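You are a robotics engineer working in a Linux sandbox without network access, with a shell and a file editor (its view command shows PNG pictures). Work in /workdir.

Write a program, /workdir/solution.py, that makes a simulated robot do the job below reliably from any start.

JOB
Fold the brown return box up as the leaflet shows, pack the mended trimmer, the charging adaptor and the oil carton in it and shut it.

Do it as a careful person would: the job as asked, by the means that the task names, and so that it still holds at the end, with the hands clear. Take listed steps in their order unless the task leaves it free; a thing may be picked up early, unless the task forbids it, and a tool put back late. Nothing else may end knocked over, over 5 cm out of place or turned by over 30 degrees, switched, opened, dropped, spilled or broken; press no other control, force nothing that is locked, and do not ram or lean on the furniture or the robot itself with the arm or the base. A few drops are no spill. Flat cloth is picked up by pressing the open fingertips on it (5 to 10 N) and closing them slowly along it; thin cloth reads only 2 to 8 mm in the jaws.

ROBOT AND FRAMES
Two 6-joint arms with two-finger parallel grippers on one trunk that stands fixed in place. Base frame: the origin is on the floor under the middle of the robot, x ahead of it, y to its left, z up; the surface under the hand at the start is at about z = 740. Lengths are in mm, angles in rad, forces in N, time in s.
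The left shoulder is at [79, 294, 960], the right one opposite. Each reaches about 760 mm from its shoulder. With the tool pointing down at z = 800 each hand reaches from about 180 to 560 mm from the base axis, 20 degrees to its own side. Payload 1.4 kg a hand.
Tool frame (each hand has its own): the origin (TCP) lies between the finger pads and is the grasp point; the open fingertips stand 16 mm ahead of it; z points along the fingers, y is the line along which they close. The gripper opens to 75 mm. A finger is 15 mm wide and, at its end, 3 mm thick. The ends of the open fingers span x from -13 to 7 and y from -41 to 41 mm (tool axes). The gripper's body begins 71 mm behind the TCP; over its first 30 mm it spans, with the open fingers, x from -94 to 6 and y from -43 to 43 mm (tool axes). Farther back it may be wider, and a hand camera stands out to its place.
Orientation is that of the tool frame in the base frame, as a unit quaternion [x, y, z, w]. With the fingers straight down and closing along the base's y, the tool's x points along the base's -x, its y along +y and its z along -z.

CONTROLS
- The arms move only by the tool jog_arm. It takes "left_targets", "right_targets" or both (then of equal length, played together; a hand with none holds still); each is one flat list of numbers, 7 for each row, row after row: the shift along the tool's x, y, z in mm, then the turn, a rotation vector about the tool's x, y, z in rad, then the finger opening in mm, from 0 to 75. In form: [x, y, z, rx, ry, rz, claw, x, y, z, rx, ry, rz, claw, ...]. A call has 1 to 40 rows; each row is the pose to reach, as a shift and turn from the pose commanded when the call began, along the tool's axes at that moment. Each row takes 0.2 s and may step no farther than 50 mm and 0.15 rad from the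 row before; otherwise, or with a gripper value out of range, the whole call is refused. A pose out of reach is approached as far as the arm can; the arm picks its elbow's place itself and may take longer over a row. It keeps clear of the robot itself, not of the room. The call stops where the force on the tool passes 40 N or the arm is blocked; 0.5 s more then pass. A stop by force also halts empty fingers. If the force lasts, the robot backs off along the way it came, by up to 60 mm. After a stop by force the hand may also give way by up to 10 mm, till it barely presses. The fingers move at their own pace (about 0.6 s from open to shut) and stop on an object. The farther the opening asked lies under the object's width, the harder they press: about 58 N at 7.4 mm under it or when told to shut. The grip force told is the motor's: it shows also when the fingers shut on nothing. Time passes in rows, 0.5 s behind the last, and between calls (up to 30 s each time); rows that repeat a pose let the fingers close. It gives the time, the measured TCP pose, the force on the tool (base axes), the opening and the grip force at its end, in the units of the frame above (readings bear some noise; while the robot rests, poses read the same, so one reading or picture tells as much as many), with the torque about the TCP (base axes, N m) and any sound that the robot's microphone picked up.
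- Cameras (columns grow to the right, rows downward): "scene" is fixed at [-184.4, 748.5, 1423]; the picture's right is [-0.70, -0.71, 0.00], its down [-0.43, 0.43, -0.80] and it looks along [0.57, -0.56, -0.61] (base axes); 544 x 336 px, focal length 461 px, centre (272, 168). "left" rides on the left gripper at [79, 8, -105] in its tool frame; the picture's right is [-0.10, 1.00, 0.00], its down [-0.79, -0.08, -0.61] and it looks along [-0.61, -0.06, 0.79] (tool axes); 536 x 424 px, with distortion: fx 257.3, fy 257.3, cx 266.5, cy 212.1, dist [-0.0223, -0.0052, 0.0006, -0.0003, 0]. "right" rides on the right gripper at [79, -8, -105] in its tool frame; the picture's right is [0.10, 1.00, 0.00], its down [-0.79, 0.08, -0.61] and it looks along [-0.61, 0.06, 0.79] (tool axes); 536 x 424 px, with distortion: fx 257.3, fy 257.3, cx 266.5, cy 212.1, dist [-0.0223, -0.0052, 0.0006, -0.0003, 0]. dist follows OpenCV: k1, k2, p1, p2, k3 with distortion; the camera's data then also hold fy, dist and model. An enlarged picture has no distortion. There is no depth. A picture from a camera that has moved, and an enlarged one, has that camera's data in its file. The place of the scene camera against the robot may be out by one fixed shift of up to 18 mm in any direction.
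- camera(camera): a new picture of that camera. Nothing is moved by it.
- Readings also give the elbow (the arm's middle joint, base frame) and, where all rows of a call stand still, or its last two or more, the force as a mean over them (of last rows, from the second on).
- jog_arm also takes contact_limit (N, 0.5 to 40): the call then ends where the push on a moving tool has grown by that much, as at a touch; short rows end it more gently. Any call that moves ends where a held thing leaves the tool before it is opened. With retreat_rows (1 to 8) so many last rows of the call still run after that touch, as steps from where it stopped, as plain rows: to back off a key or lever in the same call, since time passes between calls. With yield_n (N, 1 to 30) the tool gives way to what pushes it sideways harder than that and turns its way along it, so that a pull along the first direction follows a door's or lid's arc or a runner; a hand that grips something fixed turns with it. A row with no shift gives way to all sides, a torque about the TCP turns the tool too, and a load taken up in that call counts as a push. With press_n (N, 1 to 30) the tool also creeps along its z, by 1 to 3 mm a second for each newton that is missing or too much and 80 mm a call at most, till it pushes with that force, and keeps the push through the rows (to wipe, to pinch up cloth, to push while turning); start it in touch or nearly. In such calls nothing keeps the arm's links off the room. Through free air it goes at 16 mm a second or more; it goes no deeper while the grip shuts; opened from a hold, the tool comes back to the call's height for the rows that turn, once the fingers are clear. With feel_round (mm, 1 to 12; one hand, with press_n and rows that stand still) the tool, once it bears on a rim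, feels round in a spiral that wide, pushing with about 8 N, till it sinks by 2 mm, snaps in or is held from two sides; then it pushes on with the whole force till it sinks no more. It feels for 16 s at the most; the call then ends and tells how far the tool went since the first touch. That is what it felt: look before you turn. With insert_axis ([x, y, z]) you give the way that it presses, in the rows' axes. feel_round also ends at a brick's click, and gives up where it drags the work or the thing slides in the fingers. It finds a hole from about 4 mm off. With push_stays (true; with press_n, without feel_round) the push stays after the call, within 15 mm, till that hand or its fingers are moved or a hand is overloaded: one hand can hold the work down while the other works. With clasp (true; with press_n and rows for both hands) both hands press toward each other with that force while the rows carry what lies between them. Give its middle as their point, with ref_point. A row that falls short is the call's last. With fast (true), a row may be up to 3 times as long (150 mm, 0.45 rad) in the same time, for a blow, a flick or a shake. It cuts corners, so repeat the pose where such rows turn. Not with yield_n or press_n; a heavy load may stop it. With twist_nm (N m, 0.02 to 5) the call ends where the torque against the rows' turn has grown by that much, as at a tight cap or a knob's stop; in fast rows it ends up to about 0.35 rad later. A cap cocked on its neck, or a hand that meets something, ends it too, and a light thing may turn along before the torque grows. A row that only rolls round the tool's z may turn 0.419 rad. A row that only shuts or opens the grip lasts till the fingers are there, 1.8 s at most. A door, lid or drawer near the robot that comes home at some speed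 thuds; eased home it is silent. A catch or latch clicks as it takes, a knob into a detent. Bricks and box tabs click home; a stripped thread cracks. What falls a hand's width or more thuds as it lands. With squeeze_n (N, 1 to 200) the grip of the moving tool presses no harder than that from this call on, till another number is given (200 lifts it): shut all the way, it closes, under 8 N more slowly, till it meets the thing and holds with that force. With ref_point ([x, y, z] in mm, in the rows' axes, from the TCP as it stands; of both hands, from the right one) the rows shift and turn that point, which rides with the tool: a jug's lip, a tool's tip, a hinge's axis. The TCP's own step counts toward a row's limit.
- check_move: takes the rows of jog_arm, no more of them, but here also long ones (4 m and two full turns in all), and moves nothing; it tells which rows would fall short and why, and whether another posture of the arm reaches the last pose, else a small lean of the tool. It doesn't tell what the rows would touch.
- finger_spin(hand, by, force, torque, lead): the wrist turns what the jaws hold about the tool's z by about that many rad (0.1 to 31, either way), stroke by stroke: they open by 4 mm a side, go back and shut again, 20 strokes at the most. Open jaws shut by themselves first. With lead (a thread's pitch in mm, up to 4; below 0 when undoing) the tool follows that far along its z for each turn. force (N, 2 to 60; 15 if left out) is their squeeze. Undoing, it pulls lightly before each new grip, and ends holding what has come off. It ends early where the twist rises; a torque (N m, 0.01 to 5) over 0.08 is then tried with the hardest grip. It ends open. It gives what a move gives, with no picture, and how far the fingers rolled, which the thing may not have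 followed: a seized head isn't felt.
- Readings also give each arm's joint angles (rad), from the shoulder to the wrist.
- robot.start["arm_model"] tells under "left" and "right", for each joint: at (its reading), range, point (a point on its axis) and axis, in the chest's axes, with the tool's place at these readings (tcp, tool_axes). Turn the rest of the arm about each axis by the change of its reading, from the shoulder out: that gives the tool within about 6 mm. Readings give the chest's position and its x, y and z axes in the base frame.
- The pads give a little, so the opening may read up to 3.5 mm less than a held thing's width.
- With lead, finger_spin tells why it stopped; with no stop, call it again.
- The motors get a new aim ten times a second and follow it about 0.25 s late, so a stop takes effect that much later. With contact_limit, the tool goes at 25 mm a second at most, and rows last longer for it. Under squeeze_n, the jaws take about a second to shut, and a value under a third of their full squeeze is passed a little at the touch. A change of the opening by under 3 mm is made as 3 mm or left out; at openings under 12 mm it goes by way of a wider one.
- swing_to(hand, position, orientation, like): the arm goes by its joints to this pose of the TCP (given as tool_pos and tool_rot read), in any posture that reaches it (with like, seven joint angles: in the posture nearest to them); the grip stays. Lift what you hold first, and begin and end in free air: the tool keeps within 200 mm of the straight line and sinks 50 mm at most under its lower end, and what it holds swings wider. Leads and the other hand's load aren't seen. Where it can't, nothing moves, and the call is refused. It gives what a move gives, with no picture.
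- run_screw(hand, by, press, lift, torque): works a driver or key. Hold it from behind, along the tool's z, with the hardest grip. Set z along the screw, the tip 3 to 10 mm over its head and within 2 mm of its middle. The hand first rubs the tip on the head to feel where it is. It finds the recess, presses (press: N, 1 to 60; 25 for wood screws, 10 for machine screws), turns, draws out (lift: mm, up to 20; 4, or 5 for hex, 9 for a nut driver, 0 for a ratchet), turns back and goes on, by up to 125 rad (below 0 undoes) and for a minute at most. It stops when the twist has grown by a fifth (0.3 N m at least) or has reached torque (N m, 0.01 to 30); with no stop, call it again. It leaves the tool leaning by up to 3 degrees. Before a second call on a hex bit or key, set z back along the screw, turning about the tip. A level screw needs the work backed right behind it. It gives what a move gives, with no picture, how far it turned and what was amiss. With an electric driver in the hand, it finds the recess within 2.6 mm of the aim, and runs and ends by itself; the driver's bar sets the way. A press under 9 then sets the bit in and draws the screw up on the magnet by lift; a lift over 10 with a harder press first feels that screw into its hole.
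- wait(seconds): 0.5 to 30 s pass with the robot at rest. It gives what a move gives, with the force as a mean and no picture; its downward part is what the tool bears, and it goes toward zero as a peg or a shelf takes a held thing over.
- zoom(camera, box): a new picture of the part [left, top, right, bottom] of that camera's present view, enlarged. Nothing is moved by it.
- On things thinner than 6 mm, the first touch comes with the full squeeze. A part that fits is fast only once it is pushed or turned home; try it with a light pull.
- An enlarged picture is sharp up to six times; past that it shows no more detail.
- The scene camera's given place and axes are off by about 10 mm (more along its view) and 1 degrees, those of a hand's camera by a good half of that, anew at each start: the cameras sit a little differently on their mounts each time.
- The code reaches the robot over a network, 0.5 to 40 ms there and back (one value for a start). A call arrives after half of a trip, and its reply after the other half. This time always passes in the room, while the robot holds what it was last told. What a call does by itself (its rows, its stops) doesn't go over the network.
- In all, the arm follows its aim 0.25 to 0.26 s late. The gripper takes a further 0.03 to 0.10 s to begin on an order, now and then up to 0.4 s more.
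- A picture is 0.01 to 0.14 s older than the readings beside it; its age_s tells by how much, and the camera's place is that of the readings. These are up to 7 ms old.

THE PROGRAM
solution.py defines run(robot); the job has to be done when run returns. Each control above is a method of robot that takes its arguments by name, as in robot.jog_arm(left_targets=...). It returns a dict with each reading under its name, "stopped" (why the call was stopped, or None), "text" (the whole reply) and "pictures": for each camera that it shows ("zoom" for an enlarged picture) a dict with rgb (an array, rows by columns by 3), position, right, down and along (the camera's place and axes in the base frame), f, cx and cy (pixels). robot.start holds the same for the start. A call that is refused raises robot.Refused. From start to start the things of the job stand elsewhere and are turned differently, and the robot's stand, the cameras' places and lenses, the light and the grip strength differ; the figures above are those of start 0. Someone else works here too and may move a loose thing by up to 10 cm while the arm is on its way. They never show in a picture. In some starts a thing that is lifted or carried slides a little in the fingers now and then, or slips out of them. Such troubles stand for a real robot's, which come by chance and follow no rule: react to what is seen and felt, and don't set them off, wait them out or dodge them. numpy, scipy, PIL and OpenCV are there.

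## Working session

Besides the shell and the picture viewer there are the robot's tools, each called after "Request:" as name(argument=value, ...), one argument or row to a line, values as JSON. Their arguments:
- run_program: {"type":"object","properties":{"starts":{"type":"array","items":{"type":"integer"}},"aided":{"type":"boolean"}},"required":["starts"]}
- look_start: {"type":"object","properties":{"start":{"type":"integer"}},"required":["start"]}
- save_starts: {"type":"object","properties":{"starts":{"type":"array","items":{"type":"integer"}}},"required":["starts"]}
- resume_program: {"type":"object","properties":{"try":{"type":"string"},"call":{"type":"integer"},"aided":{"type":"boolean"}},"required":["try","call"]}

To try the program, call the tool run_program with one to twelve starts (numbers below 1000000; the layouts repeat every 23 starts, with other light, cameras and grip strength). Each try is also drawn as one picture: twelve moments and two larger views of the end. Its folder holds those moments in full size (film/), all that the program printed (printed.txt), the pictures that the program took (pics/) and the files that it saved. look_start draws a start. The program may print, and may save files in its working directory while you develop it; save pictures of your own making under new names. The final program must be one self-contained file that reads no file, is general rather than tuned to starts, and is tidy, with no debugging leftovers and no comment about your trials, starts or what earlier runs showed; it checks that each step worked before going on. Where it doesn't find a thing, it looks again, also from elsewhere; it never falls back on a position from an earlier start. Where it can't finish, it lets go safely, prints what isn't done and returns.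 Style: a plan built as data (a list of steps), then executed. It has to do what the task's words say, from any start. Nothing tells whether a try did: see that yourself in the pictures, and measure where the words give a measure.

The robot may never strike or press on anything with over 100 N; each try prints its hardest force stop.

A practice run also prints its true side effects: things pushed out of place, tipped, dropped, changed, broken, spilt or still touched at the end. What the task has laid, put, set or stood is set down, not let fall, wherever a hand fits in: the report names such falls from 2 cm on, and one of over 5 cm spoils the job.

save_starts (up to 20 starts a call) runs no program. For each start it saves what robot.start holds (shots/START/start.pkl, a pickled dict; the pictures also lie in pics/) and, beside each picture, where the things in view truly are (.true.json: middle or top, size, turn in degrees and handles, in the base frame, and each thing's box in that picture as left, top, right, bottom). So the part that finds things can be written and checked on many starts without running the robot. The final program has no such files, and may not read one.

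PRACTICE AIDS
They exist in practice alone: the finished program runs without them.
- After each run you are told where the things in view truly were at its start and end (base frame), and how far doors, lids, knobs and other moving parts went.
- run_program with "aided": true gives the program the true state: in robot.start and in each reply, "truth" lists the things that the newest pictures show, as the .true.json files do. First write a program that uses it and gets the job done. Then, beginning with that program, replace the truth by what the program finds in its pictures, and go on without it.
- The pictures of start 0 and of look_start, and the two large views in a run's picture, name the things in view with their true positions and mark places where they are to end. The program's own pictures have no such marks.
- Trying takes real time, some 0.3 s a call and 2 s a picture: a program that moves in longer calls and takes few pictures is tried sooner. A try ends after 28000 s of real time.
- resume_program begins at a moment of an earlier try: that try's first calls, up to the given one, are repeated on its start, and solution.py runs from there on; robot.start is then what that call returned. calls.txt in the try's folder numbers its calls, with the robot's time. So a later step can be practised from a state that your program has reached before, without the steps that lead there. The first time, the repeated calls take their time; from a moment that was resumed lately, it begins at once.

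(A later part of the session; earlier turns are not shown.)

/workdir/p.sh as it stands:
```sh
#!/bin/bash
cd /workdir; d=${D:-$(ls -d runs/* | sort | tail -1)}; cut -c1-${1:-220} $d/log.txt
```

```bash
cd /workdir; cat dev/see.py; cat dry.py
```

```text
import cv2
TABLE=740.
CARD=2.6
def mirror(half): return list(half)+[(-u,v) for u,v in reversed(half)]
G=dict(su=153.,e0=104.,e1=151.5,ef=141.7,eb=140.,ech=9.5,ecv=20.,fw=101.5,iw0=98.,iw1=96.,iv=193.,tab=2.5,t0=40.,t1=72.,s0=38.,s1=74.,sv0=82.3,sv1=78.,bw=101.5,lw=97.5,
       w0=145.,wa=109.,wav=150.,wb=120.,wbv=160.,wc=131.,wcv=175.,w1=138.5,w1v=191.,w2v=277.,w3v=294.,f0=92.,f1=81.,fv=344.,sh=83.2)
G.update({'e0': 105.6, 'e1': 151.1, 'ef': 142.9, 'eb': 141.6, 'ech': 9.9, 'ecv': 20.2, 'fw': 102.1, 'iw0': 99.1, 'iw1': 96.4, 'iv': 193.2, 'tab': 2.9, 't0': 39.8, 't1': 71.7, 's0': 38.0, 's1': 74.1, 'sv0': 82.5, 'sv1': 77.0, 'bw': 101.5, 'lw': 98.2, 'w0': 144.0, 'wa': 110.6, 'wav': 149.1, 'wb': 121.0, 'wbv': 159.0, 'wc': 131.3, 'wcv': 174.5, 'w1': 140.0, 'w1v': 191.8, 'w2v': 277.5, 'w3v': 294.2, 'f0': 92.2, 'f1': 80.4, 'fv': 343.3, 'sh': 83.2})
def make_panels(G):
    g=type('g',(),G); X,Y=np.array([1.,0,0]),np.array([0,1.,0])
    P={'base':(None,None,None,mirror([(101.5,-86.7),(101.5,86.7)]))}
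    P['front']=('base',(0,-86.7),-X,mirror([(g.fw,-137.7),(g.fw,-86.7)]))
    P['top']=('front',(0,-137.7),-X,mirror([(g.iw0,-144.4),(g.iw0,-137.7)]))
    P['inner']=('top',(0,-144.4),-X,mirror([(g.t0,-g.iv),(g.t0+1,-g.iv-g.tab),(g.t1-1,-g.iv-g.tab),(g.t1,-g.iv),(g.iw1,-g.iv),(g.iw0,-144.4)]))
    P['back']=('base',(0,86.7),X,mirror([(g.bw,86.7),(g.bw,137.6)]))
    P['lid']=('back',(0,137.6),X,mirror([(g.lw,137.6),(g.lw,301)]))
    P['flap']=('lid',(0,301),X,mirror([(g.f0,301),(g.f1,g.fv)]))
    for n,s in (('near',-1),('far',1)):
        def m(pts): return [(s*u,v) for u,v in pts][::s]
        P[n]=('base',(s*101.5,0),-s*Y,m([(101.5,-g.sh),(g.su,-g.sh),(g.su,g.sh),(101.5,g.sh)]))
        P[n+' front ear']=(n,(0,-83.2),-X,m([(g.e0,-g.ef),(g.e1-g.ech,-g.ef),(g.e1,-g.ef+g.ecv),(g.e1,-83.2),(g.e0,-83.2)]))
        P[n+' back ear']=(n,(0,83.2),X,m([(g.e0,83.2),(g.e1,83.2),(g.e1,g.eb-g.ecv),(g.e1-g.ech,g.eb),(g.e0,g.eb)]))
        P[n+' wing']=('lid',(s*97.5,0),-s*Y,m([(g.lw,g.w0),(g.wa,g.wav),(g.wb,g.wbv),(g.wc,g.wcv),(g.w1,g.w1v),(g.w1,g.w2v),(g.lw,g.w3v)]))
    holes=[[(a,-g.sv0),(a,-g.sv1),(b,-g.sv1),(b,-g.sv0)] for a,b in ((g.s0,g.s1),(-g.s1,-g.s0))]
    return P,holes
PANELS,SLOTS=make_panels(G)
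def inside(poly,q):
    poly=np.asarray(poly,float); a,b=poly[None],np.roll(poly,-1,0)[None]; q=q[:,None]
    cross=(a[...,1]>q[...,1])!=(b[...,1]>q[...,1])
    x=a[...,0]+(q[...,1]-a[...,1])*(b[...,0]-a[...,0])/np.where(cross,b[...,1]-a[...,1],1)
    return (cross&(q[...,0]<x)).sum(1)%2==1
def outline(panels,slots,counts=None,pitch=5.):
    out=[];cs=[]
    for name,poly in [(n,p[3]) for n,p in panels.items()]+[('base',s) for s in slots]:
        poly=np.array(poly,float)
        for a,b in zip(poly,np.roll(poly,-1,0)):
            L=np.linalg.norm(b-a); t=(b-a)/L; n=np.array([t[1],-t[0]])
            if counts is None:
                k=int((L-2)/pitch+0.5); s=(1+(L-2)*(np.arange(k)+.5)/max(k,1))/L; p=a+(b-a)*s[:,None]
                if k:
                    cut=~np.any([inside(o[3],p+n*.6) for nn,o in panels.items() if nn!=name],0); s=s[cut]
                cs.append(s)
            else: s=counts[len(cs)]; cs.append(s)
            out+=[(list(panels).index(name),*(a+(b-a)*x),*n) for x in s]
    return np.array(out),cs
EDGES,_COUNTS=outline(PANELS,SLOTS)
def panel_poses(angles):
    T={}
    for n,(parent,pivot,axis,_) in PANELS.items():
        if parent is None: T[n]=pose([0,0,CARD/2],np.eye(3)); continue
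        R=rv(axis*np.radians(angles.get(n,0.))); c=np.array([*pivot,0.])
        T[n]=T[parent]@pose(c-R@c,R)
    return T
def xf(T,p): return np.asarray(p,float)@T[:3,:3].T+T[:3,3]
def nudge(x): return pose(x[:3],rv(np.radians(x[3:6])))
MOUNT={h:pose([79,8*s,-105],np.array([[-.097*s,.9953,0],[-.787,-.0767*s,-.6121],[-.6093,-.0594*s,.7908]]).T) for h,s in (('left',1),('right',-1))}
for _h in MOUNT:
    _u,_s,_v=np.linalg.svd(MOUNT[_h][:3,:3]); MOUNT[_h][:3,:3]=_u@_v
class View:
    def __init__(s,pic,cast=None):
        s.rgb=np.asarray(pic['rgb'],np.float32); s.h,s.w=s.rgb.shape[:2]
        s.f=np.array([pic['f'],pic.get('fy',pic['f'])]); s.c=np.array([pic['cx'],pic['cy']])-.5
        s.dist=np.array(pic.get('dist',np.zeros(5)),float)
        u,_,v=np.linalg.svd(np.c_[pic['right'],pic['down'],pic['along']]); s.told=pose(pic['position'],u@v)
        s.cast=s.find_cast(cast)
        s.bal=s.rgb/np.exp([s.cast[0],0,s.cast[1]]).astype(np.float32)
        s.brown=s.bal@np.float32([1,-.3,-.7]); s.lum=s.rgb.mean(-1)
    def find_cast(s,known):
        im=cv2.GaussianBlur(s.rgb,(0,0),1.5)[::2,::2]; im=im[(im.mean(-1)>35)&(im.max(-1)<250)]+1
        ea,eb=np.arange(-.4,.7,.01),np.arange(-.7,.2,.01)
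        H=np.histogram2d(np.log(im[:,0]/im[:,1]),np.log(im[:,2]/im[:,1]),bins=[ea,eb])[0]; H=cv2.GaussianBlur(H,(0,0),2)
        S=np.sqrt(H)+np.sqrt(np.roll(H,(-33,12),(0,1)))
        c,r=(np.array([-.08,-.25]),.16) if known is None else (known,.05)
        A,B=np.meshgrid(ea[:-1]+.005,eb[:-1]+.005,indexing='ij'); S[np.hypot(A-c[0],B-c[1])>r]=-1
        i=np.unravel_index(S.argmax(),S.shape); return np.array([A[i],B[i]])
    def project(s,c):
        z=np.maximum(c[...,2:],1e-3); q=c[...,:2]/z; x,y=q[...,0],q[...,1]
        k1,k2,p1,p2,k3=s.dist; r2=np.minimum(x*x+y*y,3); k=1+r2*(k1+r2*(k2+r2*k3))
        return np.stack([x*k+2*p1*x*y+p2*(r2+2*x*x),y*k+p1*(r2+2*y*y)+2*p2*x*y],-1)*s.f+s.c
    def rays(s,px):
        px=np.asarray(px,float); q=(px-s.c)/s.f; one=np.ones(q.shape[:-1]+(1,))
        for _ in range(4): q=q-(s.project(np.concatenate([q,one],-1))-px)/s.f
        return np.concatenate([q,one],-1)
    def within(s,px,m=3): return (px[...,0]>m)&(px[...,0]<s.w-1-m)&(px[...,1]>m)&(px[...,1]<s.h-1-m)
    def profile(s,img,p,n,R):
        t=np.c_[-n[:,1],n[:,0]]; d=np.arange(-R-4,R+4.1,.5); out=0
        for k in (-2,-1,0,1,2):
            q=((p+t*k*1.2)[:,None]+n[:,None]*d[None,:,None]).astype(np.float32)
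            out=out+cv2.remap(img,q[...,0],q[...,1],cv2.INTER_LINEAR,borderMode=cv2.BORDER_REPLICATE)/5
        return out
    def find_edges(s,img,p,n,R,either=None,floor=4.,least=.1):
        """offset along n at which img drops, and the drop's strength"""
        pr=s.profile(img,p,n,R); k=np.arange(-8,9)*.5; ker=(-k*np.exp(-k*k/2/1.1**2)); ker/=ker[ker>0].sum()
        step=cv2.filter2D(pr,-1,ker[None].astype(np.float32))[:,8:-8]
        level=cv2.dilate(np.abs(pr),np.ones((1,13),np.uint8))[:,8:-8]
        sc=step/(level+floor)
        if either is not None: sc=np.where(either[:,None],np.abs(sc),sc)
        d=np.arange(-R,R+.1,.5); i=(sc*np.exp(-d*d/2/(R*1.1)**2)).argmax(1); ok=(i>0)&(i<len(d)-1); r=np.arange(len(i)); i=np.clip(i,1,len(d)-2)
        st=np.abs(step)
        for _ in range(2): i=np.clip(i+np.argmax([st[r,i-1],st[r,i],st[r,i+1]],0)-1,1,len(d)-2)
        a,b,c=st[r,i-1],st[r,i],st[r,i+1]
        off=d[i]+.5*np.clip((a-c)/np.minimum(2*(a-2*b+c),-1e-6),-.5,.5)
        return off,np.where(ok&(sc[r,i]>least),sc[r,i],0)
def solve(fun,x,x0,sigma,weights,scale,rounds=3):
    """robust Gauss-Newton with a Gaussian prior; returns x, residuals, covariance"""
    prior=np.diag(1/sigma**2) if sigma.ndim==1 else np.linalg.inv(sigma)
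    for _ in range(rounds):
        r=fun(x); J=np.stack([(fun(x+e)-r)/.02 for e in np.eye(len(x))*.02],1)
        w=weights/(1+(r/scale)**2)**2
        H=J.T@(J*w[:,None])+prior
        x=x-np.linalg.solve(H,J.T@(w*r)+prior@(x-x0))
    return x,fun(x),np.linalg.inv(H)
FINGER=np.array([(7,0,16),(-4,0,16),(7,3,16),(-4,3,16),(7,7.5,-12),(-28,7.5,-16),(-28,0,-16),(7,0,-66),(9,26,-66),(-58,0,-48),(-58,26,-50),(-58,0,-66)],float)
BODY=np.array([(x,y,z) for x in (-94,9) for y in (-52,52) for z in (-50 if x<0 else -64,-101)],float)
def hand_hulls(w):
    return [FINGER*[1,s,1]+[0,s*w/2,0] for s in (-1,1)]+[BODY]
def hull_mask(view,hulls,grow):
    m=np.zeros((view.h,view.w),np.uint8)
    for c in hulls:
        c=c[c[:,2]>5]
        if len(c)>2: cv2.fillConvexPoly(m,cv2.convexHull(np.clip(view.project(c),-3000,3000).astype(np.int32)),1)
    return cv2.dilate(m,cv2.getStructuringElement(cv2.MORPH_ELLIPSE,(2*grow+1,2*grow+1)))
def hits(T,eye,X,skip,beyond=False):
    """which sight lines from eye to the points X meet a panel before (or beyond) them"""
    out=np.zeros(len(X),bool)
    for i,(n,Tp) in enumerate(T.items()):
        Ti=inv(Tp); e=xf(Ti,eye); p=xf(Ti,X); dz=e[2]-p[:,2]; s=e[2]/np.where(np.abs(dz)<1e-6,1e-6,dz)
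        L=np.linalg.norm(p-e,axis=1)
        m=((s-1)*L>-4 if beyond else ((1-s)*L>1.5)&(s>0))&(skip!=i)
        if m.any(): out[m]|=inside(PANELS[n][3],(e+(p[m]-e)*s[m,None])[:,:2])
    return out
def edge_points(angles,side,E=None):
    E=EDGES if E is None else E
    T=np.array(list(panel_poses(angles).values()))[E[:,0].astype(int)]
    X=np.einsum('nij,nj->ni',T[:,:3,:3],np.c_[E[:,1:3],side*CARD/2])+T[:,:3,3]
    return X,T
def match_edges(view,C,angles,mask,R,E=None):
    """C: the camera in the box frame. Returns the edge samples in view, their side, image normals, found places, weights."""
    E=EDGES if E is None else E
    X,T=edge_points(angles,np.zeros(len(E)),E); eye=C[:3,3]; Ci=inv(C)
    side=np.sign(((eye-X)*T[:,:3,2]).sum(1)); X=X+T[:,:3,2]*(side*CARD/2)[:,None]
    N=np.einsum('nij,nj->ni',T[:,:3,:2],E[:,3:5]); c=xf(Ci,X); p=view.project(c)
    t=view.project(xf(Ci,X+np.cross(T[:,:3,2],N)))-p; n=np.c_[t[:,1],-t[:,0]]; ln=np.linalg.norm(n,axis=1); n/=ln[:,None]+1e-9
    out=((view.project(xf(Ci,X+N))-p)*n).sum(1); n*=np.where(out<0,-1,1)[:,None]
    ok=(c[:,2]>25)&view.within(p,4)&(np.abs(out)>.12*view.f[0]/np.linalg.norm(c,axis=1))&(ln>.1)
    for k in (-.6,0,.6):
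        q=np.clip(np.round(p+n*k*R),0,[view.w-1,view.h-1]).astype(int); ok&=mask[q[:,1],q[:,0]]==0
    I=np.flatnonzero(ok); P=panel_poses(angles); own=E[I,0]
    I=I[~(hits(P,eye,X[I],own)|hits(P,eye,X[I]-N[I]*2.5,own))]
    if not len(I): return I,side[I],n[I],p[I],np.zeros(0)
    on_card=hits(P,eye,X[I]+N[I]*1.5,E[I,0],beyond=True)
    cut_seen=(unit_rows(eye-X[I])*N[I]).sum(1)>.25
    off,sc=view.find_edges(view.brown,p[I],n[I],R,either=on_card&~cut_seen)
    w=np.minimum(sc/.35,1)*np.where(on_card&~cut_seen,.5,1)*np.minimum(ln[I]*5/4,1)
    return I,side[I],n[I],p[I]+n[I]*off[:,None],w
def unit_rows(v): return v/np.linalg.norm(v,axis=-1,keepdims=True)
def find_blank(view,C,mask):
    """coarse place of the flat blank from a camera at C (base frame): pose and score"""
    cell=5.; x,y=np.meshgrid(np.arange(-50,1000,cell),np.arange(-500,900,cell),indexing='ij')
    c=xf(inv(C),np.stack([x,y,x*0+TABLE+CARD],-1)); p=view.project(c); q=p.astype(np.float32)
    ratio=cv2.GaussianBlur(view.brown,(0,0),1.2)/(cv2.GaussianBlur(view.bal[...,1],(0,0),1.2)+4)
    ev=np.where(ratio>.27,1.,np.where(view.lum>30,-1.,-.5)).astype(np.float32)*(mask==0)
    ev=cv2.remap(ev,q[...,0],q[...,1],cv2.INTER_LINEAR)*(view.within(p)&(c[...,2]>50)&(np.hypot(c[...,0],c[...,1])<1.6*c[...,2]))
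    best=(-1e9,None)
    for yaw in np.arange(-45,76,3.):
        t=np.zeros((161,161),np.uint8)
        for P in PANELS.values(): cv2.fillPoly(t,[np.round(((np.array(P[3])@rz(yaw)[:2,:2].T)[:,::-1]/cell+80)*8).astype(np.int32)],1,shift=3)
        t=t+.999*(cv2.dilate(t,np.ones((7,7),np.uint8))-t)*-1.
        S=cv2.filter2D(ev.astype(np.float32),-1,t.astype(np.float32),borderType=cv2.BORDER_CONSTANT); i=np.unravel_index(S.argmax(),S.shape)
        if S[i]>best[0]: best=(S[i],pose([x[i],y[i],TABLE],rz(yaw)))
    return best[1],best[0]*cell*cell/1.3e5
def fit_box(view,C,angles,mask,free=None,shift=15.,turn=3.,radii=(16,10,6,3,2.5),S=None):
    """refines the camera's pose C in the box frame and the free fold angles {name: sigma}"""
    free=free or {}; names=list(free); x0=np.r_[np.zeros(6),[angles.get(n,0.) for n in names]]; x=x0.copy()
    sigma=np.diag(np.r_[[shift]*3,[turn]*3,[free[n] for n in names]]**2.)
    if S is not None: sigma[:6,:6]=S
    def state(x): return C@nudge(x),{**angles,**dict(zip(names,x[6:]))}
    cov=sigma; good=0; I=[]
    for R in radii:
        I,side,n,q,w=match_edges(view,*state(x),mask,R)
        if len(I)<8: return C,angles,dict(good=0,seen=len(I),cov=sigma,rms=9.,x=x0)
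        def fun(x):
            Cx,a=state(x); return ((view.project(xf(inv(Cx),edge_points(a,side,EDGES[I])[0]))-q)*n).sum(1)
        x,r,cov=solve(fun,x,x0,sigma,w/(R/4+.5)**2,R*.5)
        good=(w>0)&(np.abs(r)<1.2)
    return (*state(x),dict(x=x,good=int(good.sum()),seen=len(I),cov=cov,rms=float(np.sqrt(np.mean(r[good]**2))) if good.any() else 9.,pts=(q,w,r)))
TIP_LINES=[((6.5,2.3,14.5),(6.5,6.2,-8),9),((6.5,7.4,-12.5),(6.5,13.2,-26),4),((6.5,.3,15.9),(6.5,1.9,15.9),3),((4.5,-.3,16.3),(-3.5,-.3,16.3),4),((-6,-.3,14.6),(-16,-.3,3),5)]
def tip_samples(w):
    X,D,S=[],[],[]
    for s in (-1,1):
        for a,b,n in TIP_LINES:
            a,b=[np.array(p)*[1,s,1]+[0,s*(w/2+.7),0] for p in (a,b)]
            X+=list(a+(b-a)*np.linspace(0,1,n)[:,None]); D+=[unit(b-a)]*n; S+=[s]*n
    return np.array(X),np.array(D),np.array(S)
def fit_mount(view,M,w):
    """the camera's pose in the tool frame from the outline of the open fingertips"""
    X,D,S=tip_samples(w); light=cv2.GaussianBlur(view.lum,(0,0),.6)
    def outline(M):
        Mi=inv(M); p=view.project(xf(Mi,X)); t=unit_rows(view.project(xf(Mi,X+D))-p); n=np.c_[t[:,1],-t[:,0]]
        core=view.project(xf(Mi,np.c_[S*0+2,S*(w/2+3),S*0-8]))
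        return p,n*np.sign(((p-core)*n).sum(1))[:,None]
    L=np.log(cv2.GaussianBlur(view.lum,(0,0),1.)+8); gx,gy=cv2.Sobel(L,-1,1,0)/8,cv2.Sobel(L,-1,0,1)/8
    p,n=outline(M); d=np.arange(-45,46); found=[]
    for s in (-1,1):
        q=np.round(p[S==s]).astype(int); iy,ix=q[:,1,None,None]+d[:,None],q[:,0,None,None]+d
        found.append(np.clip(gx[iy,ix]*n[S==s,0,None,None]+gy[iy,ix]*n[S==s,1,None,None],-.08,.08).mean(0))
    reach=np.ones((13,31),np.uint8); a,b=found
    i=np.unravel_index((a+cv2.dilate(b.astype(np.float32),reach)).argmax(),a.shape)
    j=np.unravel_index((b-9*((np.abs(d-d[i[0]])[:,None]>6)|(np.abs(d-d[i[1]])>15))).argmax(),b.shape)
    q=p+np.where(S[:,None]<0,[d[i[1]],d[i[0]]],[d[j[1]],d[j[0]]]); x0=np.zeros(6); x=x0; sigma=np.array([6,6,6,.4,.4,.8]); wt=np.ones(len(p))
    def fun(x): return ((view.project(xf(inv(M@nudge(x)),X))-q)*n).sum(1)
    x,r,_=solve(fun,x,x0,sigma,wt*4,100)
    for R in (3,2,1.5):
        p,n=outline(M@nudge(x)); off,sc=view.find_edges(light,p,-n,R); q=p-n*off[:,None]
        x,r,_=solve(fun,x,x0,sigma,(sc>0)*6.,R*.5)
    good=(sc>0)&(np.abs(r)<.8)
    return M@nudge(x),min(good[S<0].mean(),good[S>0].mean()),x
import sys,os,pickle,numpy as np
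from vt import trueB,truth
s_=int(sys.argv[1]); src=open('/workdir/solution.py').read(); start_=pickle.load(open(f'shots/{s_}/start.pkl','rb')); truth_=truth(s_)
os.makedirs('tmp/dry',exist_ok=True); os.chdir('tmp/dry'); N={}; exec(src,N); N['print']=print; globals().update({k:v for k,v in N.items() if k not in('print','truth')})
if len(sys.argv)>2: truth_['']['centre'][:2]=map(float,sys.argv[2:4]); truth_['']['yaw']=float(sys.argv[4])
class Mock:
    def __init__(m): m.start=dict(start_); m.r=dict(start_,stopped=None,text=''); m.n=0
    def T(m,h): return pose(m.r[h+'_tool_pos'],Rot.from_quat(m.r[h+'_tool_rot']).as_matrix())
    def put(m,h,T,w): m.r[h+'_tool_pos']=T[:3,3]; m.r[h+'_tool_rot']=Rot.from_matrix(T[:3,:3]).as_quat(); m.r[h+'_width']=w
    def jog_arm(m,**k):
        m.n+=1; T0={h:m.T(h) for h in HANDS}; T=dict(T0); w={h:m.r[h+'_width'] for h in HANDS}; rows={h:np.reshape(k[h+'_targets'],(-1,7)) for h in HANDS if h+'_targets' in k}; worst=[99,99,99]
        for i in range(len(list(rows.values())[0])):
            for h in rows: r=rows[h][i]; T[h]=T0[h]@pose(r[:3],rv(r[3:6])); w[h]=r[6]
            worst=np.minimum(worst,[gap(T['left'],w['left'],T['right'],w['right']),min(bodygap(h,T[h],w[h]) for h in rows),min(margin(h,T[h]) for h in rows)])
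        if worst[0]<6 or worst[1]<4 or worst[2]<2:
            f=sys._getframe().f_back
            while f.f_back and f.f_code.co_name in('play','move','move_both','settle'): f=f.f_back
            print('!!!',f.f_code.co_name,src.split('\n')[f.f_lineno-1].strip()[:70],'| gap,body,margin',worst.round())
        m.r=dict(m.r)
        for h in HANDS: m.put(h,T[h],w[h] if 'squeeze_n' not in k else 46)
        return m.r
    def wait(m,**k): return m.r
    def zoom(m,**k): return {}
def picture(c,h): c.tb=truth_['']; c.seen={}
Dev.picture=picture; Dev.look=lambda c,h,*a,**k: picture(c,h) or True; Dev.show=lambda *a,**k:None; Dev.peek=lambda c,*a,**k:picture(c,0); Dev.snap=lambda *a:None
_leave=Pinch.leave
def leave(p,roll,inset): p.c.angles[p.name]=min(p.c.angles.get(p.name,0)+33,85); _leave(p,roll,inset)
Pinch.leave=leave
def locate(c,h,*a):
    f=sys._getframe().f_back; picture(c,h)
    if f.f_code.co_name=='fold_ear' and 'wide' in f.f_locals: c.angles[f.f_locals['ear']]=86
Dev.locate=locate
N['DRY']=True; M=Mock()
if 'STATE' in N:
    d=pickle.loads(N['STATE'])
    for h in HANDS: M.put(h,d['cmd'][h],d['w'][h])
    M.start=M.r
N['run'](M); print('dry ok',M.n)
```

Request:
run_program(
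  starts=[13],
  aided=true,
)

```text
start 13: the program ran to its end; ended at 175 s after 180 calls; force stops 0; side effects: none; picture: runs/043_start13/film.png
truly, at the start (base frame, mm): brown return box middle [415.0, 76.0, 741.0], turned -4.0 degrees; mended trimmer middle [373.0, -177.0, 752.0], turned -173.0 degrees; brown return box inside top [415.0, 77.0, 743.0], turned -4.0 degrees; charging adaptor middle [474.0, -297.0, 752.0], turned 2.0 degrees; oil carton middle [589.0, -210.0, 752.0], turned 174.0 degrees; brown return box left side middle [288.0, 85.0, 741.0], turned to 0.0 degrees (shut 90.0, open 0.0); brown return box left back ear middle [296.0, 196.0, 741.0], turned to 0.0 degrees (shut 90.0, open 0.0); brown return box left front ear middle [280.0, -28.0, 741.0], turned to -0.0 degrees (shut 90.0, open 0.0); brown return box back wall middle [423.0, 188.0, 741.0], turned to -0.0 degrees (shut 90.0, open 0.0); brown return box front wall middle [407.0, -36.0, 741.0], turned to -0.0 degrees (shut 90.0, open 0.0); brown return box wall top middle [405.0, -65.0, 741.0], turned to -0.0 degrees (shut 90.0, open 0.0); brown return box inner wall middle [403.0, -93.0, 741.0], turned to -0.0 degrees (shut 90.0, open 0.0); brown return box right side middle [542.0, 67.0, 741.0], turned to 0.0 degrees (shut 90.0, open 0.0); brown return box left lid wing middle [314.0, 306.0, 741.0], turned to 0.0 degrees (shut 90.0, open 0.0); brown return box lid middle [430.0, 294.0, 741.0], turned to 0.0 degrees (shut 90.0, open 0.0); brown return box right back ear middle [549.0, 178.0, 741.0], turned to 0.0 degrees (shut 90.0, open 0.0)
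truly, at the end (base frame, mm): brown return box middle [416.0, 76.0, 741.0], turned -4.0 degrees; mended trimmer middle [373.0, -177.0, 752.0], turned -173.0 degrees; brown return box inside top [416.0, 78.0, 743.0], turned -4.0 degrees; charging adaptor middle [474.0, -297.0, 752.0], turned 2.0 degrees; oil carton middle [589.0, -210.0, 752.0], turned 174.0 degrees; brown return box left side middle [289.0, 85.0, 742.0], turned to 0.9 degrees (shut 90.0, open 0.0); brown return box front wall middle [408.0, -36.0, 742.0], turned to 0.0 degrees (shut 90.0, open 0.0); brown return box left back ear middle [297.0, 196.0, 742.0], turned to 0.0 degrees (shut 90.0, open 0.0); brown return box wall top middle [406.0, -65.0, 742.0], turned to -0.0 degrees (shut 90.0, open 0.0); brown return box right side middle [542.0, 67.0, 742.0], turned to 0.7 degrees (shut 90.0, open 0.0); brown return box right front ear middle [534.0, -45.0, 742.0], turned to -0.0 degrees (shut 90.0, open 0.0); brown return box inner wall middle [404.0, -93.0, 742.0], turned to -0.0 degrees (shut 90.0, open 0.0); brown return box left front ear middle [281.0, -27.0, 742.0], turned to -0.0 degrees (shut 90.0, open 0.0); brown return box back wall middle [423.0, 188.0, 742.0], turned to 0.0 degrees (shut 90.0, open 0.0); brown return box right back ear middle [550.0, 178.0, 742.0], turned to 0.0 degrees (shut 90.0, open 0.0); brown return box lid middle [431.0, 295.0, 742.0], turned to -0.0 degrees (shut 90.0, open 0.0)
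truly, parts that move: brown return box left side turns from 90 (shut) to 0 (open) degrees: 0 at the start, 0 to 2.2 on the way, 0.9 at the end; brown return box left back ear turns from 90 (shut) to 0 (open) degrees: 0 at the start, 0 to 0 on the way, 0 at the end; brown return box left front ear turns from 90 (shut) to 0 (open) degrees: -0 at the start, -0 to -0 on the way, -0 at the end; brown return box back wall turns from 90 (shut) to 0 (open) degrees: -0 at the start, -0 to -0 on the way, 0 at the end; brown return box front wall turns from 90 (shut) to 0 (open) degrees: -0 at the start, -0 to -0 on the way, 0 at the end; brown return box wall top turns from 90 (shut) to 0 (open) degrees: -0 at the start, -0 to -0 on the way, -0 at the end; brown return box inner wall turns from 90 (shut) to 0 (open) degrees: -0 at the start, -0 to -0 on the way, -0 at the end; brown return box right side turns from 90 (shut) to 0 (open) degrees: 0 at the start, 0 to 5.6 on the way, 0.7 at the end
```

```bash
cd /workdir; ./p.sh 150
```

```text
  PEEK  t0 box 415,76,1 y-4 t0 
mounted {'left', 'right'}
  plan left [30, 90, -10, 0] | ((-75, 0), 60, 36) spare 13 0.7s
   > [164.  30.   7.] lag [-0. -0.  0.] push [ 1. -0. -1.] w 0 
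   > [164.  30.   0.] lag [ 1. -1.  0.] push [ 1. -0. -2.] w 0 
   > [153.  30.   0.] lag [2. 2. 1.] push [ 1. -0. -2.] w 0 
   > [152.  30.  11.] lag [ 5. -0.  5.] push [0. 1. 3.] w 0 far=5
   > [149.  30.  22.] lag [ 2.  0. -1.] push [ 5. -0.  2.] w 0 far=0
   > [143.  30.  32.] lag [-1. -1.  1.] push [ 4. -0.  3.] w 0 
  PEEK  t36 
  SET far 
   > [164.  30.   7.] lag [-0.  1.  1.] push [ 0.  0. -0.] w 0 
   > [164.  30.   0.] lag [ 4. -1.  1.] push [ 1. -0. -1.] w 0 
   > [153.  30.   0.] lag [1. 2. 2.] push [ 1. -0. -1.] w 0 
   > [152.  30.  11.] lag [24. -3.  6.] push [3. 1. 2.] w 0 
   > [149.  30.  22.] lag [ 2. -0. -0.] push [5. 0. 2.] w 0 
   > [143.  30.  32.] lag [ 1. -1.  2.] push [ 5. -0.  2.] w 0 
   > [135.  30.  40.] lag [-1. -1.  1.] push [4. 0. 4.] w 0 
   > [126.  30.  47.] lag [-1. -2.  1.] push [4. 0. 4.] w 0 
   > [115.  30.  51.] lag [-2. -0.  1.] push [ 3. -0.  5.] w 0 
   > [104.  30.  53.] lag [-2. -1. -0.] push [ 2. -0.  6.] w 0 
   > [93. 30. 52.] lag [-1.  0.  0.] push [1. 0. 6.] w 0 
   > [82. 30. 49.] lag [-3. -2. -1.] push [0. 0. 7.] w 0 
   > [72. 30. 43.] lag [-3.  0. -1.] push [-1.  0.  7.] w 0 
   > [63. 30. 35.] lag [-2. -1. -1.] push [-3.  0.  7.] w 0 
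   > [57. 30. 26.] lag [-0.  1. -2.] push [-4.  0.  6.] w 0 
   > [52. 30. 16.] lag [-2.  0. -3.] push [-4. -0.  3.] w 0 
  PEEK  t80 
  SET far 
MARK far 86.2
  plan left [30, -90, 0, 28] | ((30, -35), -60, -20) spare 19 1.6s
   > [-162.   30.    7.] lag [ 1. -1. -0.] push [ 0. -2. -3.] w 0 
   > [-162.   30.    0.] lag [ 3. -2. -0.] push [ 2. -7. -8.] w 0 
   > [-153.   30.    0.] lag [-2. -2. -0.] push [ 2. -7. -8.] w 0 
   > [-152.   30.   11.] lag [-17.   7.  -7.] push [-6.  3.  4.] w 0 
   > [-149.   30.   22.] lag [ 2. -0. -0.] push [-5.  2.  4.] w 0 
   > [-143.   30.   32.] lag [-1. -2. -0.] push [-5.  1.  2.] w 0 
  PEEK  t126 
  SET near 
   > [-162.   30.    7.] lag [0. 1. 1.] push [-0.  2.  1.] w 0 
   > [-162.   30.    0.] lag [ 3. -1. -0.] push [0. 1. 0.] w 0 
   > [-153.   30.    0.] lag [-3. -2. -0.] push [-1. -3. -2.] w 0 box 416,76,1 y-4 t0 
   > [-152.   30.   11.] lag [ 0.  0. -1.] push [-6.  3.  4.] w 0 
   > [-149.   30.   22.] lag [-1. -0. -1.] push [-5.  2.  3.] w 0 
   > [-143.   30.   32.] lag [ 1. -2.  2.] push [-5.  1.  3.] w 0 
   > [-135.   30.   40.] lag [ 1. -0.  1.] push [-5.  2.  5.] w 0 
   > [-126.   30.   46.] lag [ 1. -1.  1.] push [-4.  1.  6.] w 0 
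   > [-115.   30.   50.] lag [ 1. -0.  0.] push [-3.  0.  5.] w 0 
   > [-104.   30.   52.] lag [-0. -1.  1.] push [-2.  1.  6.] w 0 
   > [-93.  30.  51.] lag [ 3. -1.  1.] push [-2.  0.  6.] w 0 
   > [-82.  30.  48.] lag [2. 0. 0.] push [-0.  0.  5.] w 0 
   > [-72.  30.  42.] lag [1. 1. 1.] push [ 1. -0.  5.] w 0 
   > [-64.  30.  35.] lag [2. 1. 1.] push [2. 0. 5.] w 0 
   > [-57.  30.  26.] lag [ 2.  1. -0.] push [3. 0. 5.] w 0 
   > [-53.  30.  15.] lag [ 2.  1. -1.] push [4. 0. 4.] w 0 
  PEEK  t168 
  SET near 
MARK sides 175.3
```

View /workdir/start0/pics/000_scene.png

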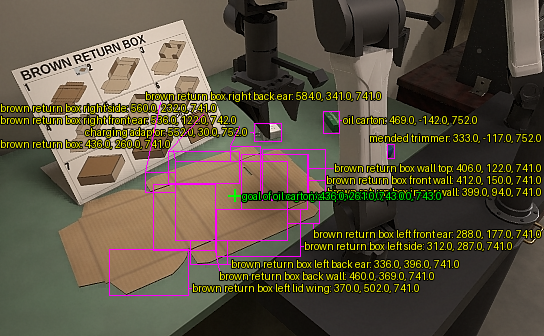

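```bash
cd /workdir; for n in 037 039 041 042; do echo == $n; D=$(ls -d runs/$n*) ./p.sh 130 | head -40; done
```

```text
== 037
  plan left (-20, -1, 12, 44.0) | None spare 3 0.7s
  SET inner 0.2 box 401,113,2 y-1 t0 nfe=85 ffe=86 near=80 far=80 nbe=85 fbe=84
    shut l tip [ -23. -147.   -1.] F [ 2. -3. 15.] w 45.0 g 9
  PEEK roll 44 w 43.1 grip 8.6 t562 box 401,112,1 y-1 t0 inner=34 top=10
  SET inner 14.5 box 400,120,2 y-1 t0 inner=15 top=-0
MARK lifted 566.0
  plan right (0, 1, 0) | ((0, 25), 0, 20) spare 24 1.4s
    want [-204.    6.] r tip [   2. -204.    8.] F [ 0. -1.  0.] w 0.0 g 42
  PEEK  t576 box 400,120,1 y-1 t0 
    want [-184.    5.] r tip [  -0. -190.    5.] F [-2. -5.  2.] w 0.0 g 42
  PEEK  t578 box 400,120,1 y-1 t0 inner=12
    want [-176.4   17.8] r tip [  -0. -189.   11.] F [-2. -6.  1.] w 0.0 g 42
  PEEK  t579 box 400,120,1 y-1 t0 inner=16
    want [-171.6   26.3] r tip [  -0. -186.   18.] F [ 1. -6. -0.] w 0.0 g 41
  PEEK  t580 box 400,120,1 y-1 t0 inner=21 top=4
    want [-164.9   33.2] r tip [  -0. -183.   22.] F [-2. -6. -1.] w 0.0 g 41
  PEEK  t581 box 400,121,1 y-1 t0 inner=25 top=6
    want [-156.5   38.1] r tip [  -0. -177.   30.] F [  0. -10.   1.] w 0.0 g 41
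  PEEK  t582 box 400,122,1 y-1 t0 inner=32 top=9
    want [-147.2   40.7] r tip [  -0. -163.   33.] F [-4. -7.  2.] w 0.0 g 41
  PEEK  t583 box 400,124,1 y-1 t0 inner=42 top=13 front=2
    want [-137.5   40.8] r tip [  -0. -151.   35.] F [-0. -7.  2.] w 0.0 g 42
  PEEK  t584 box 400,124,1 y-1 t0 inner=47 front=7
    want [-128.2   38.4] r tip [  -1. -147.   29.] F [-1. -7.  2.] w 0.0 g 41
  PEEK  t585 box 400,124,1 y-1 t0 inner=49
    want [-119.7   33.6] r tip [  -3. -142.   20.] F [-2. -7.  4.] w 0.0 g 42
  PEEK  t586 box 400,124,1 y-1 t0 inner=56
    want [-112.8   26.9] r tip [  -4. -141.   11.] F [-1. -6.  3.] w 0.0 g 41
  PEEK  t587 box 400,124,1 y-1 t0 inner=66 front=5
    want [-107.9   18.5] r tip [  -5. -140.    3.] F [ 1. -7.  6.] w 0.0 g 42
  PEEK  t588 box 400,124,1 y-1 t0 inner=78 top=10 front=-0
    want [-105.3    9.2] r tip [  -6. -142.   -1.] F [ 0. -7. 14.] w 0.0 g 42
  PEEK  t589 box 400,124,1 y-1 t0 inner=83
  PEEK  t594 box 400,124,1 y-1 t0 
  PEEK SET t599 box 400,124,1 y-1 t0 inner=46 top=1 front=3
MARK hem 600.2
  plan right (0, 1, 0) | ((0, 45), 60, 0) spare 10 1.6s
    want [-155.   24.] r tip [  -1. -167.   27.] F [-0. -6.  5.] w 22.3 g 2
  PEEK  t610 box 400,124,1 y-1 t0 inner=23 top=-3 front=0
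    want [-136.4   26.4] r tip [  -1. -155.   27.] F [ -3. -12.   4.] w 22.6 g 3
== 039
  plan right [0, 90, 10, 0] | ((0, 25), 60, 20) spare 21 1.7s
   > [   0. -205.    7.] lag [-0.  1. -0.] push [-0.  0. -1.] w 0 box 400,120,1 y-1 t0 
   > [   0. -205.    0.] lag [-1.  1. -2.] push [-0.  0. -1.] w 0 
   > [   0. -198.    0.] lag [-0. -3. -0.] push [-0. -0. -1.] w 0 
   > [   0. -194.   13.] lag [-1. -2.  2.] push [-0. -1.  2.] w 0 inner=17 top=2 front=3
   > [   0. -188.   24.] lag [-0. -1. -1.] push [-0. -1.  2.] w 0 inner=22 top=5 front=8
   > [   0. -181.   33.] lag [-1.  3. -0.] push [-1. -1.  3.] w 0 inner=24 top=6 front=10
   > [   0. -172.   39.] lag [-0.  3. -2.] push [-1.  2. -1.] w 0 inner=32 top=11
   > [   0. -162.   43.] lag [-0.  2. -1.] push [-1.  4. -3.] w 0 inner=47 top=13 front=8
   > [   0. -152.   47.] lag [-0. -4.  1.] push [-1.  1. -1.] w 0 inner=72 top=11
   > [   0. -142.   52.] lag [0. 2. 2.] push [-1.  1. -0.] w 0 box 400,121,1 y-1 t0 front=10
   > [   0. -132.   56.] lag [0. 2. 2.] push [-1.  2.  0.] w 0 inner=80 front=15
   > [   0. -128.   46.] lag [ 0.  1. -2.] push [-1.  2. -0.] w 0 inner=94 front=11
   > [   0. -124.   32.] lag [ 0. -2. -2.] push [-1.  2. -1.] w 0 inner=117 front=3
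   > [   0. -119.   21.] lag [ 1. -5. -1.] push [-0.  0. -1.] w 0 inner=141 front=-0 top=9
   > [   0. -116.   13.] lag [-1. -3. -0.] push [-0. -1. -1.] w 0 inner=154
  PEEK  t613 
  SET inner inner=91 top=1
MARK hem 619.8
  plan right [0, 1, 0] | ((0, 45), 60, 0) spare 10 0.9s
   > [   0. -162.    3.] lag [-0. -0. -3.] push [ 0.  0. -1.] w 66 
   > [   0. -136.    3.] lag [1. 4. 1.] push [ 0.  4. -2.] w 66 
   > [   0. -133.   13.] lag [1. 5. 6.] push [-0.  4.  3.] w 66 front=5
   > [   0. -127.   25.] lag [1. 4. 0.] push [-0.  8.  2.] w 67 box 401,124,1 y-2 t0 front=22
   > [   0. -118.   34.] lag [ 1. -4. -9.] push [ 1. 10. -4.] w 66 box 401,126,1 y-2 t0 front=46
   > [   0. -109.   41.] lag [-0. -1. -7.] push [ 1.  8. -7.] w 66 box 401,127,1 y-2 t0 front=55
   > [   0. -100.   45.] lag [-1. -0. -8.] push [ -1.   5. -10.] w 56 front=66
   > [  0. -90.  47.] lag [ -4.  -3. -10.] push [ -0.   5. -10.] w 46 front=81 nfe=87
   > [  0. -53.  60.] lag [ -3.  -9. -14.] push [ -0.   2. -11.] w 38 front=90 ffe=90 nfe=90
   > [  0. -53.  52.] lag [-4. 14. -9.] push [-0.  6. -9.] w 36 inner=103 front=62 ffe=86 nfe=85
   > [  0. -56.  43.] lag [ -3.   8. -16.] push [-0.  6. -9.] w 34 front=68 nfe=89
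   > [  0. -60.  36.] lag [ -4. -11. -25.] push [  0.   3. -11.] w 28 inner=92 front=91 ffe=92 nfe=92
   > [  0. -66.  30.] lag [ -4.  -7. -27.] push [  0.   2. -11.] w 22 front=86 ffe=89 nfe=89
   > [  0. -74.  27.] lag [ -4.  -7. -29.] push [  0.   1. -11.] w 14 inner=96
    pinch r tip [  5. -67.  57.] F [ 2. -0. 20.] w 0.0 g 37
  PEEK  t673 inner=98 front=90
MARK pinched 673.7
    down 8 r tip [  5. -67.  57.] F [-1. -2. 16.] w 0.0 g 37
  PEEK  t676 
  PEEK  t676 
== 041
  plan right [-20, -1, -1] | ((0, 120), 90, -20) spare 17 1.7s
   > [  19. -121.   56.] lag [0. 2. 2.] push [-0.  0.  1.] w 74 ffe=85
   > [  19. -113.   56.] lag [0. 2. 1.] push [-1.  1.  1.] w 74 
   > [  19. -103.   62.] lag [1. 3. 0.] push [-0.  2.  0.] w 74 inner=84 front=60 nfe=86
   > [ 19. -92.  65.] lag [ 1.  1. -1.] push [-0.  3. -0.] w 74 inner=81 front=72 nfe=93 ffe=90 near=82
   > [ 19. -80.  66.] lag [ 0. -0. -2.] push [ 1.  3. -2.] w 74 inner=78 front=85 nfe=101
    down 4 r tip [ 19. -79.  60.] F [-0. -3.  5.] w 74.5 g 0
  PEEK  t767 
  PEEK  t767 
    down 10 r tip [ 18. -79.  55.] F [-0. -3.  9.] w 74.3 g 0
  PEEK  t770 top=28 front=87 nfe=89
  PEEK  t770 
    down 12 r tip [ 19. -75.  54.] F [-1. -1. 12.] w 74.4 g 0
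  PEEK  t773 top=30 front=91 nfe=94 ffe=94
  PEEK  t773 
    down 18 r tip [ 19. -75.  53.] F [ 1.  0. 17.] w 74.3 g 0
  PEEK  t776 top=31
  PEEK  t776 
    down 24 r tip [ 18. -75.  51.] F [-1. -1. 22.] w 74.3 g 0
  PEEK  t778 top=34
  PEEK  t778 
    down 30 r tip [ 17. -77.  48.] F [-1. -0. 28.] w 74.2 g 0
  PEEK  t781 top=37
  PEEK  t781 
  STOP t783 stopped in row 6 (right hand): the arm was blocked (hand on something outside); the commanded pose is now the measured
    down 35 r tip [ 22. -84.  58.] F [0. 1. 2.] w 74.5 g 0
  PEEK  t783 box 403,114,1 y-2 t0 inner=80 top=28 front=63 nfe=86 ffe=87
  PEEK  t783 
  PEEK  t786 box 403,116,1 y-2 t0 front=52 near=80 far=81
  PEEK  t786 
MARK rim 787.6
== 042
  plan left [-20, -1, 12, 44.0] | None spare 3 0.6s
  SET top 0.2 box 401,113,2 y-1 t0 nfe=85 ffe=86 near=80 far=80 nbe=85 fbe=84
    shut l tip [ -25. -137.   -1.] F [ 2. -3. 15.] w 56.5 g 8
  PEEK roll 44 w 24.5 grip 0.0 t558 box 398,119,2 y-2 t0 inner=4
  look l BAD 44 110 est [399.7 108.2  -0.9] | box 399,135,2 y-2 t0 
  SET top 3.3 
    shut l tip [ -25. -137.   -0.] F [-0. -1. 15.] w 57.4 g 9
  PEEK roll 44 w 29.4 grip 0.0 t574 box 397,141,2 y-2 t0 inner=10
  look l BAD 37 112 est [397.7 131.4  -1.8] | box 398,152,2 y-2 t0 
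  SET top 9.4 
    shut l tip [ -26. -137.   -0.] F [ 1. -2. 14.] w 56.8 g 8
  PEEK roll 44 w 41.2 grip 8.1 t596 box 397,158,1 y-3 t0 inner=48 top=10
  look l BAD 35 114 est [396.9 148.1  -2.2] | box 397,168,2 y-3 t0 inner=23 top=-0
  SET top 23.299999999999997 
MARK lifted 601.0
  plan right [-20, 90, 10, 0] | ((0, 45), 0, 20) spare 18 1.4s
   > [ -20. -202.   18.] lag [ 0.  0. -0.] push [-0.  1. -2.] w 0 box 397,168,1 y-3 t0 
   > [ -20. -202.   11.] lag [-1. -0.  1.] push [-0.  1. -2.] w 0 
   > [ -20. -195.   11.] lag [-1. -3.  1.] push [-0. -1. -0.] w 0 box 397,169,1 y-3 t0 
   > [ -20. -189.   24.] lag [-1. -2. -0.] push [-1. -2.  3.] w 0 inner=28 top=3 front=4
   > [ -20. -182.   34.] lag [-1.  2. -0.] push [-1. -2.  3.] w 0 inner=31 front=7
   > [ -20. -173.   41.] lag [-0.  2. -2.] push [-1.  0.  0.] w 0 inner=38 top=7 front=9
   > [ -20. -162.   47.] lag [ 0.  3. -1.] push [-1.  2. -2.] w 0 inner=48 top=11
   > [ -20. -151.   50.] lag [ 0. -0. -2.] push [-1.  3. -3.] w 0 inner=64 top=13 front=7
   > [ -20. -141.   50.] lag [ 1. -2.  0.] push [-1.  2. -3.] w 0 inner=81
   > [ -20. -132.   48.] lag [ 2. -2.  1.] push [-1.  2. -2.] w 0 inner=93
   > [ -20. -124.   44.] lag [ 1. -2.  2.] push [-0.  1. -0.] w 0 inner=109 top=11
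   > [ -20. -117.   36.] lag [1. 1. 1.] push [-0.  1. -1.] w 0 inner=120 front=4
   > [ -20. -110.   27.] lag [1. 1. 1.] push [-0.  1. -1.] w 0 inner=136 front=2
   > [ -20. -106.   19.] lag [2. 3. 1.] push [-0.  1. -1.] w 0 inner=147 front=-0
  PEEK  t642 top=9
  SET top inner=86 top=1
MARK hem 648.7
```

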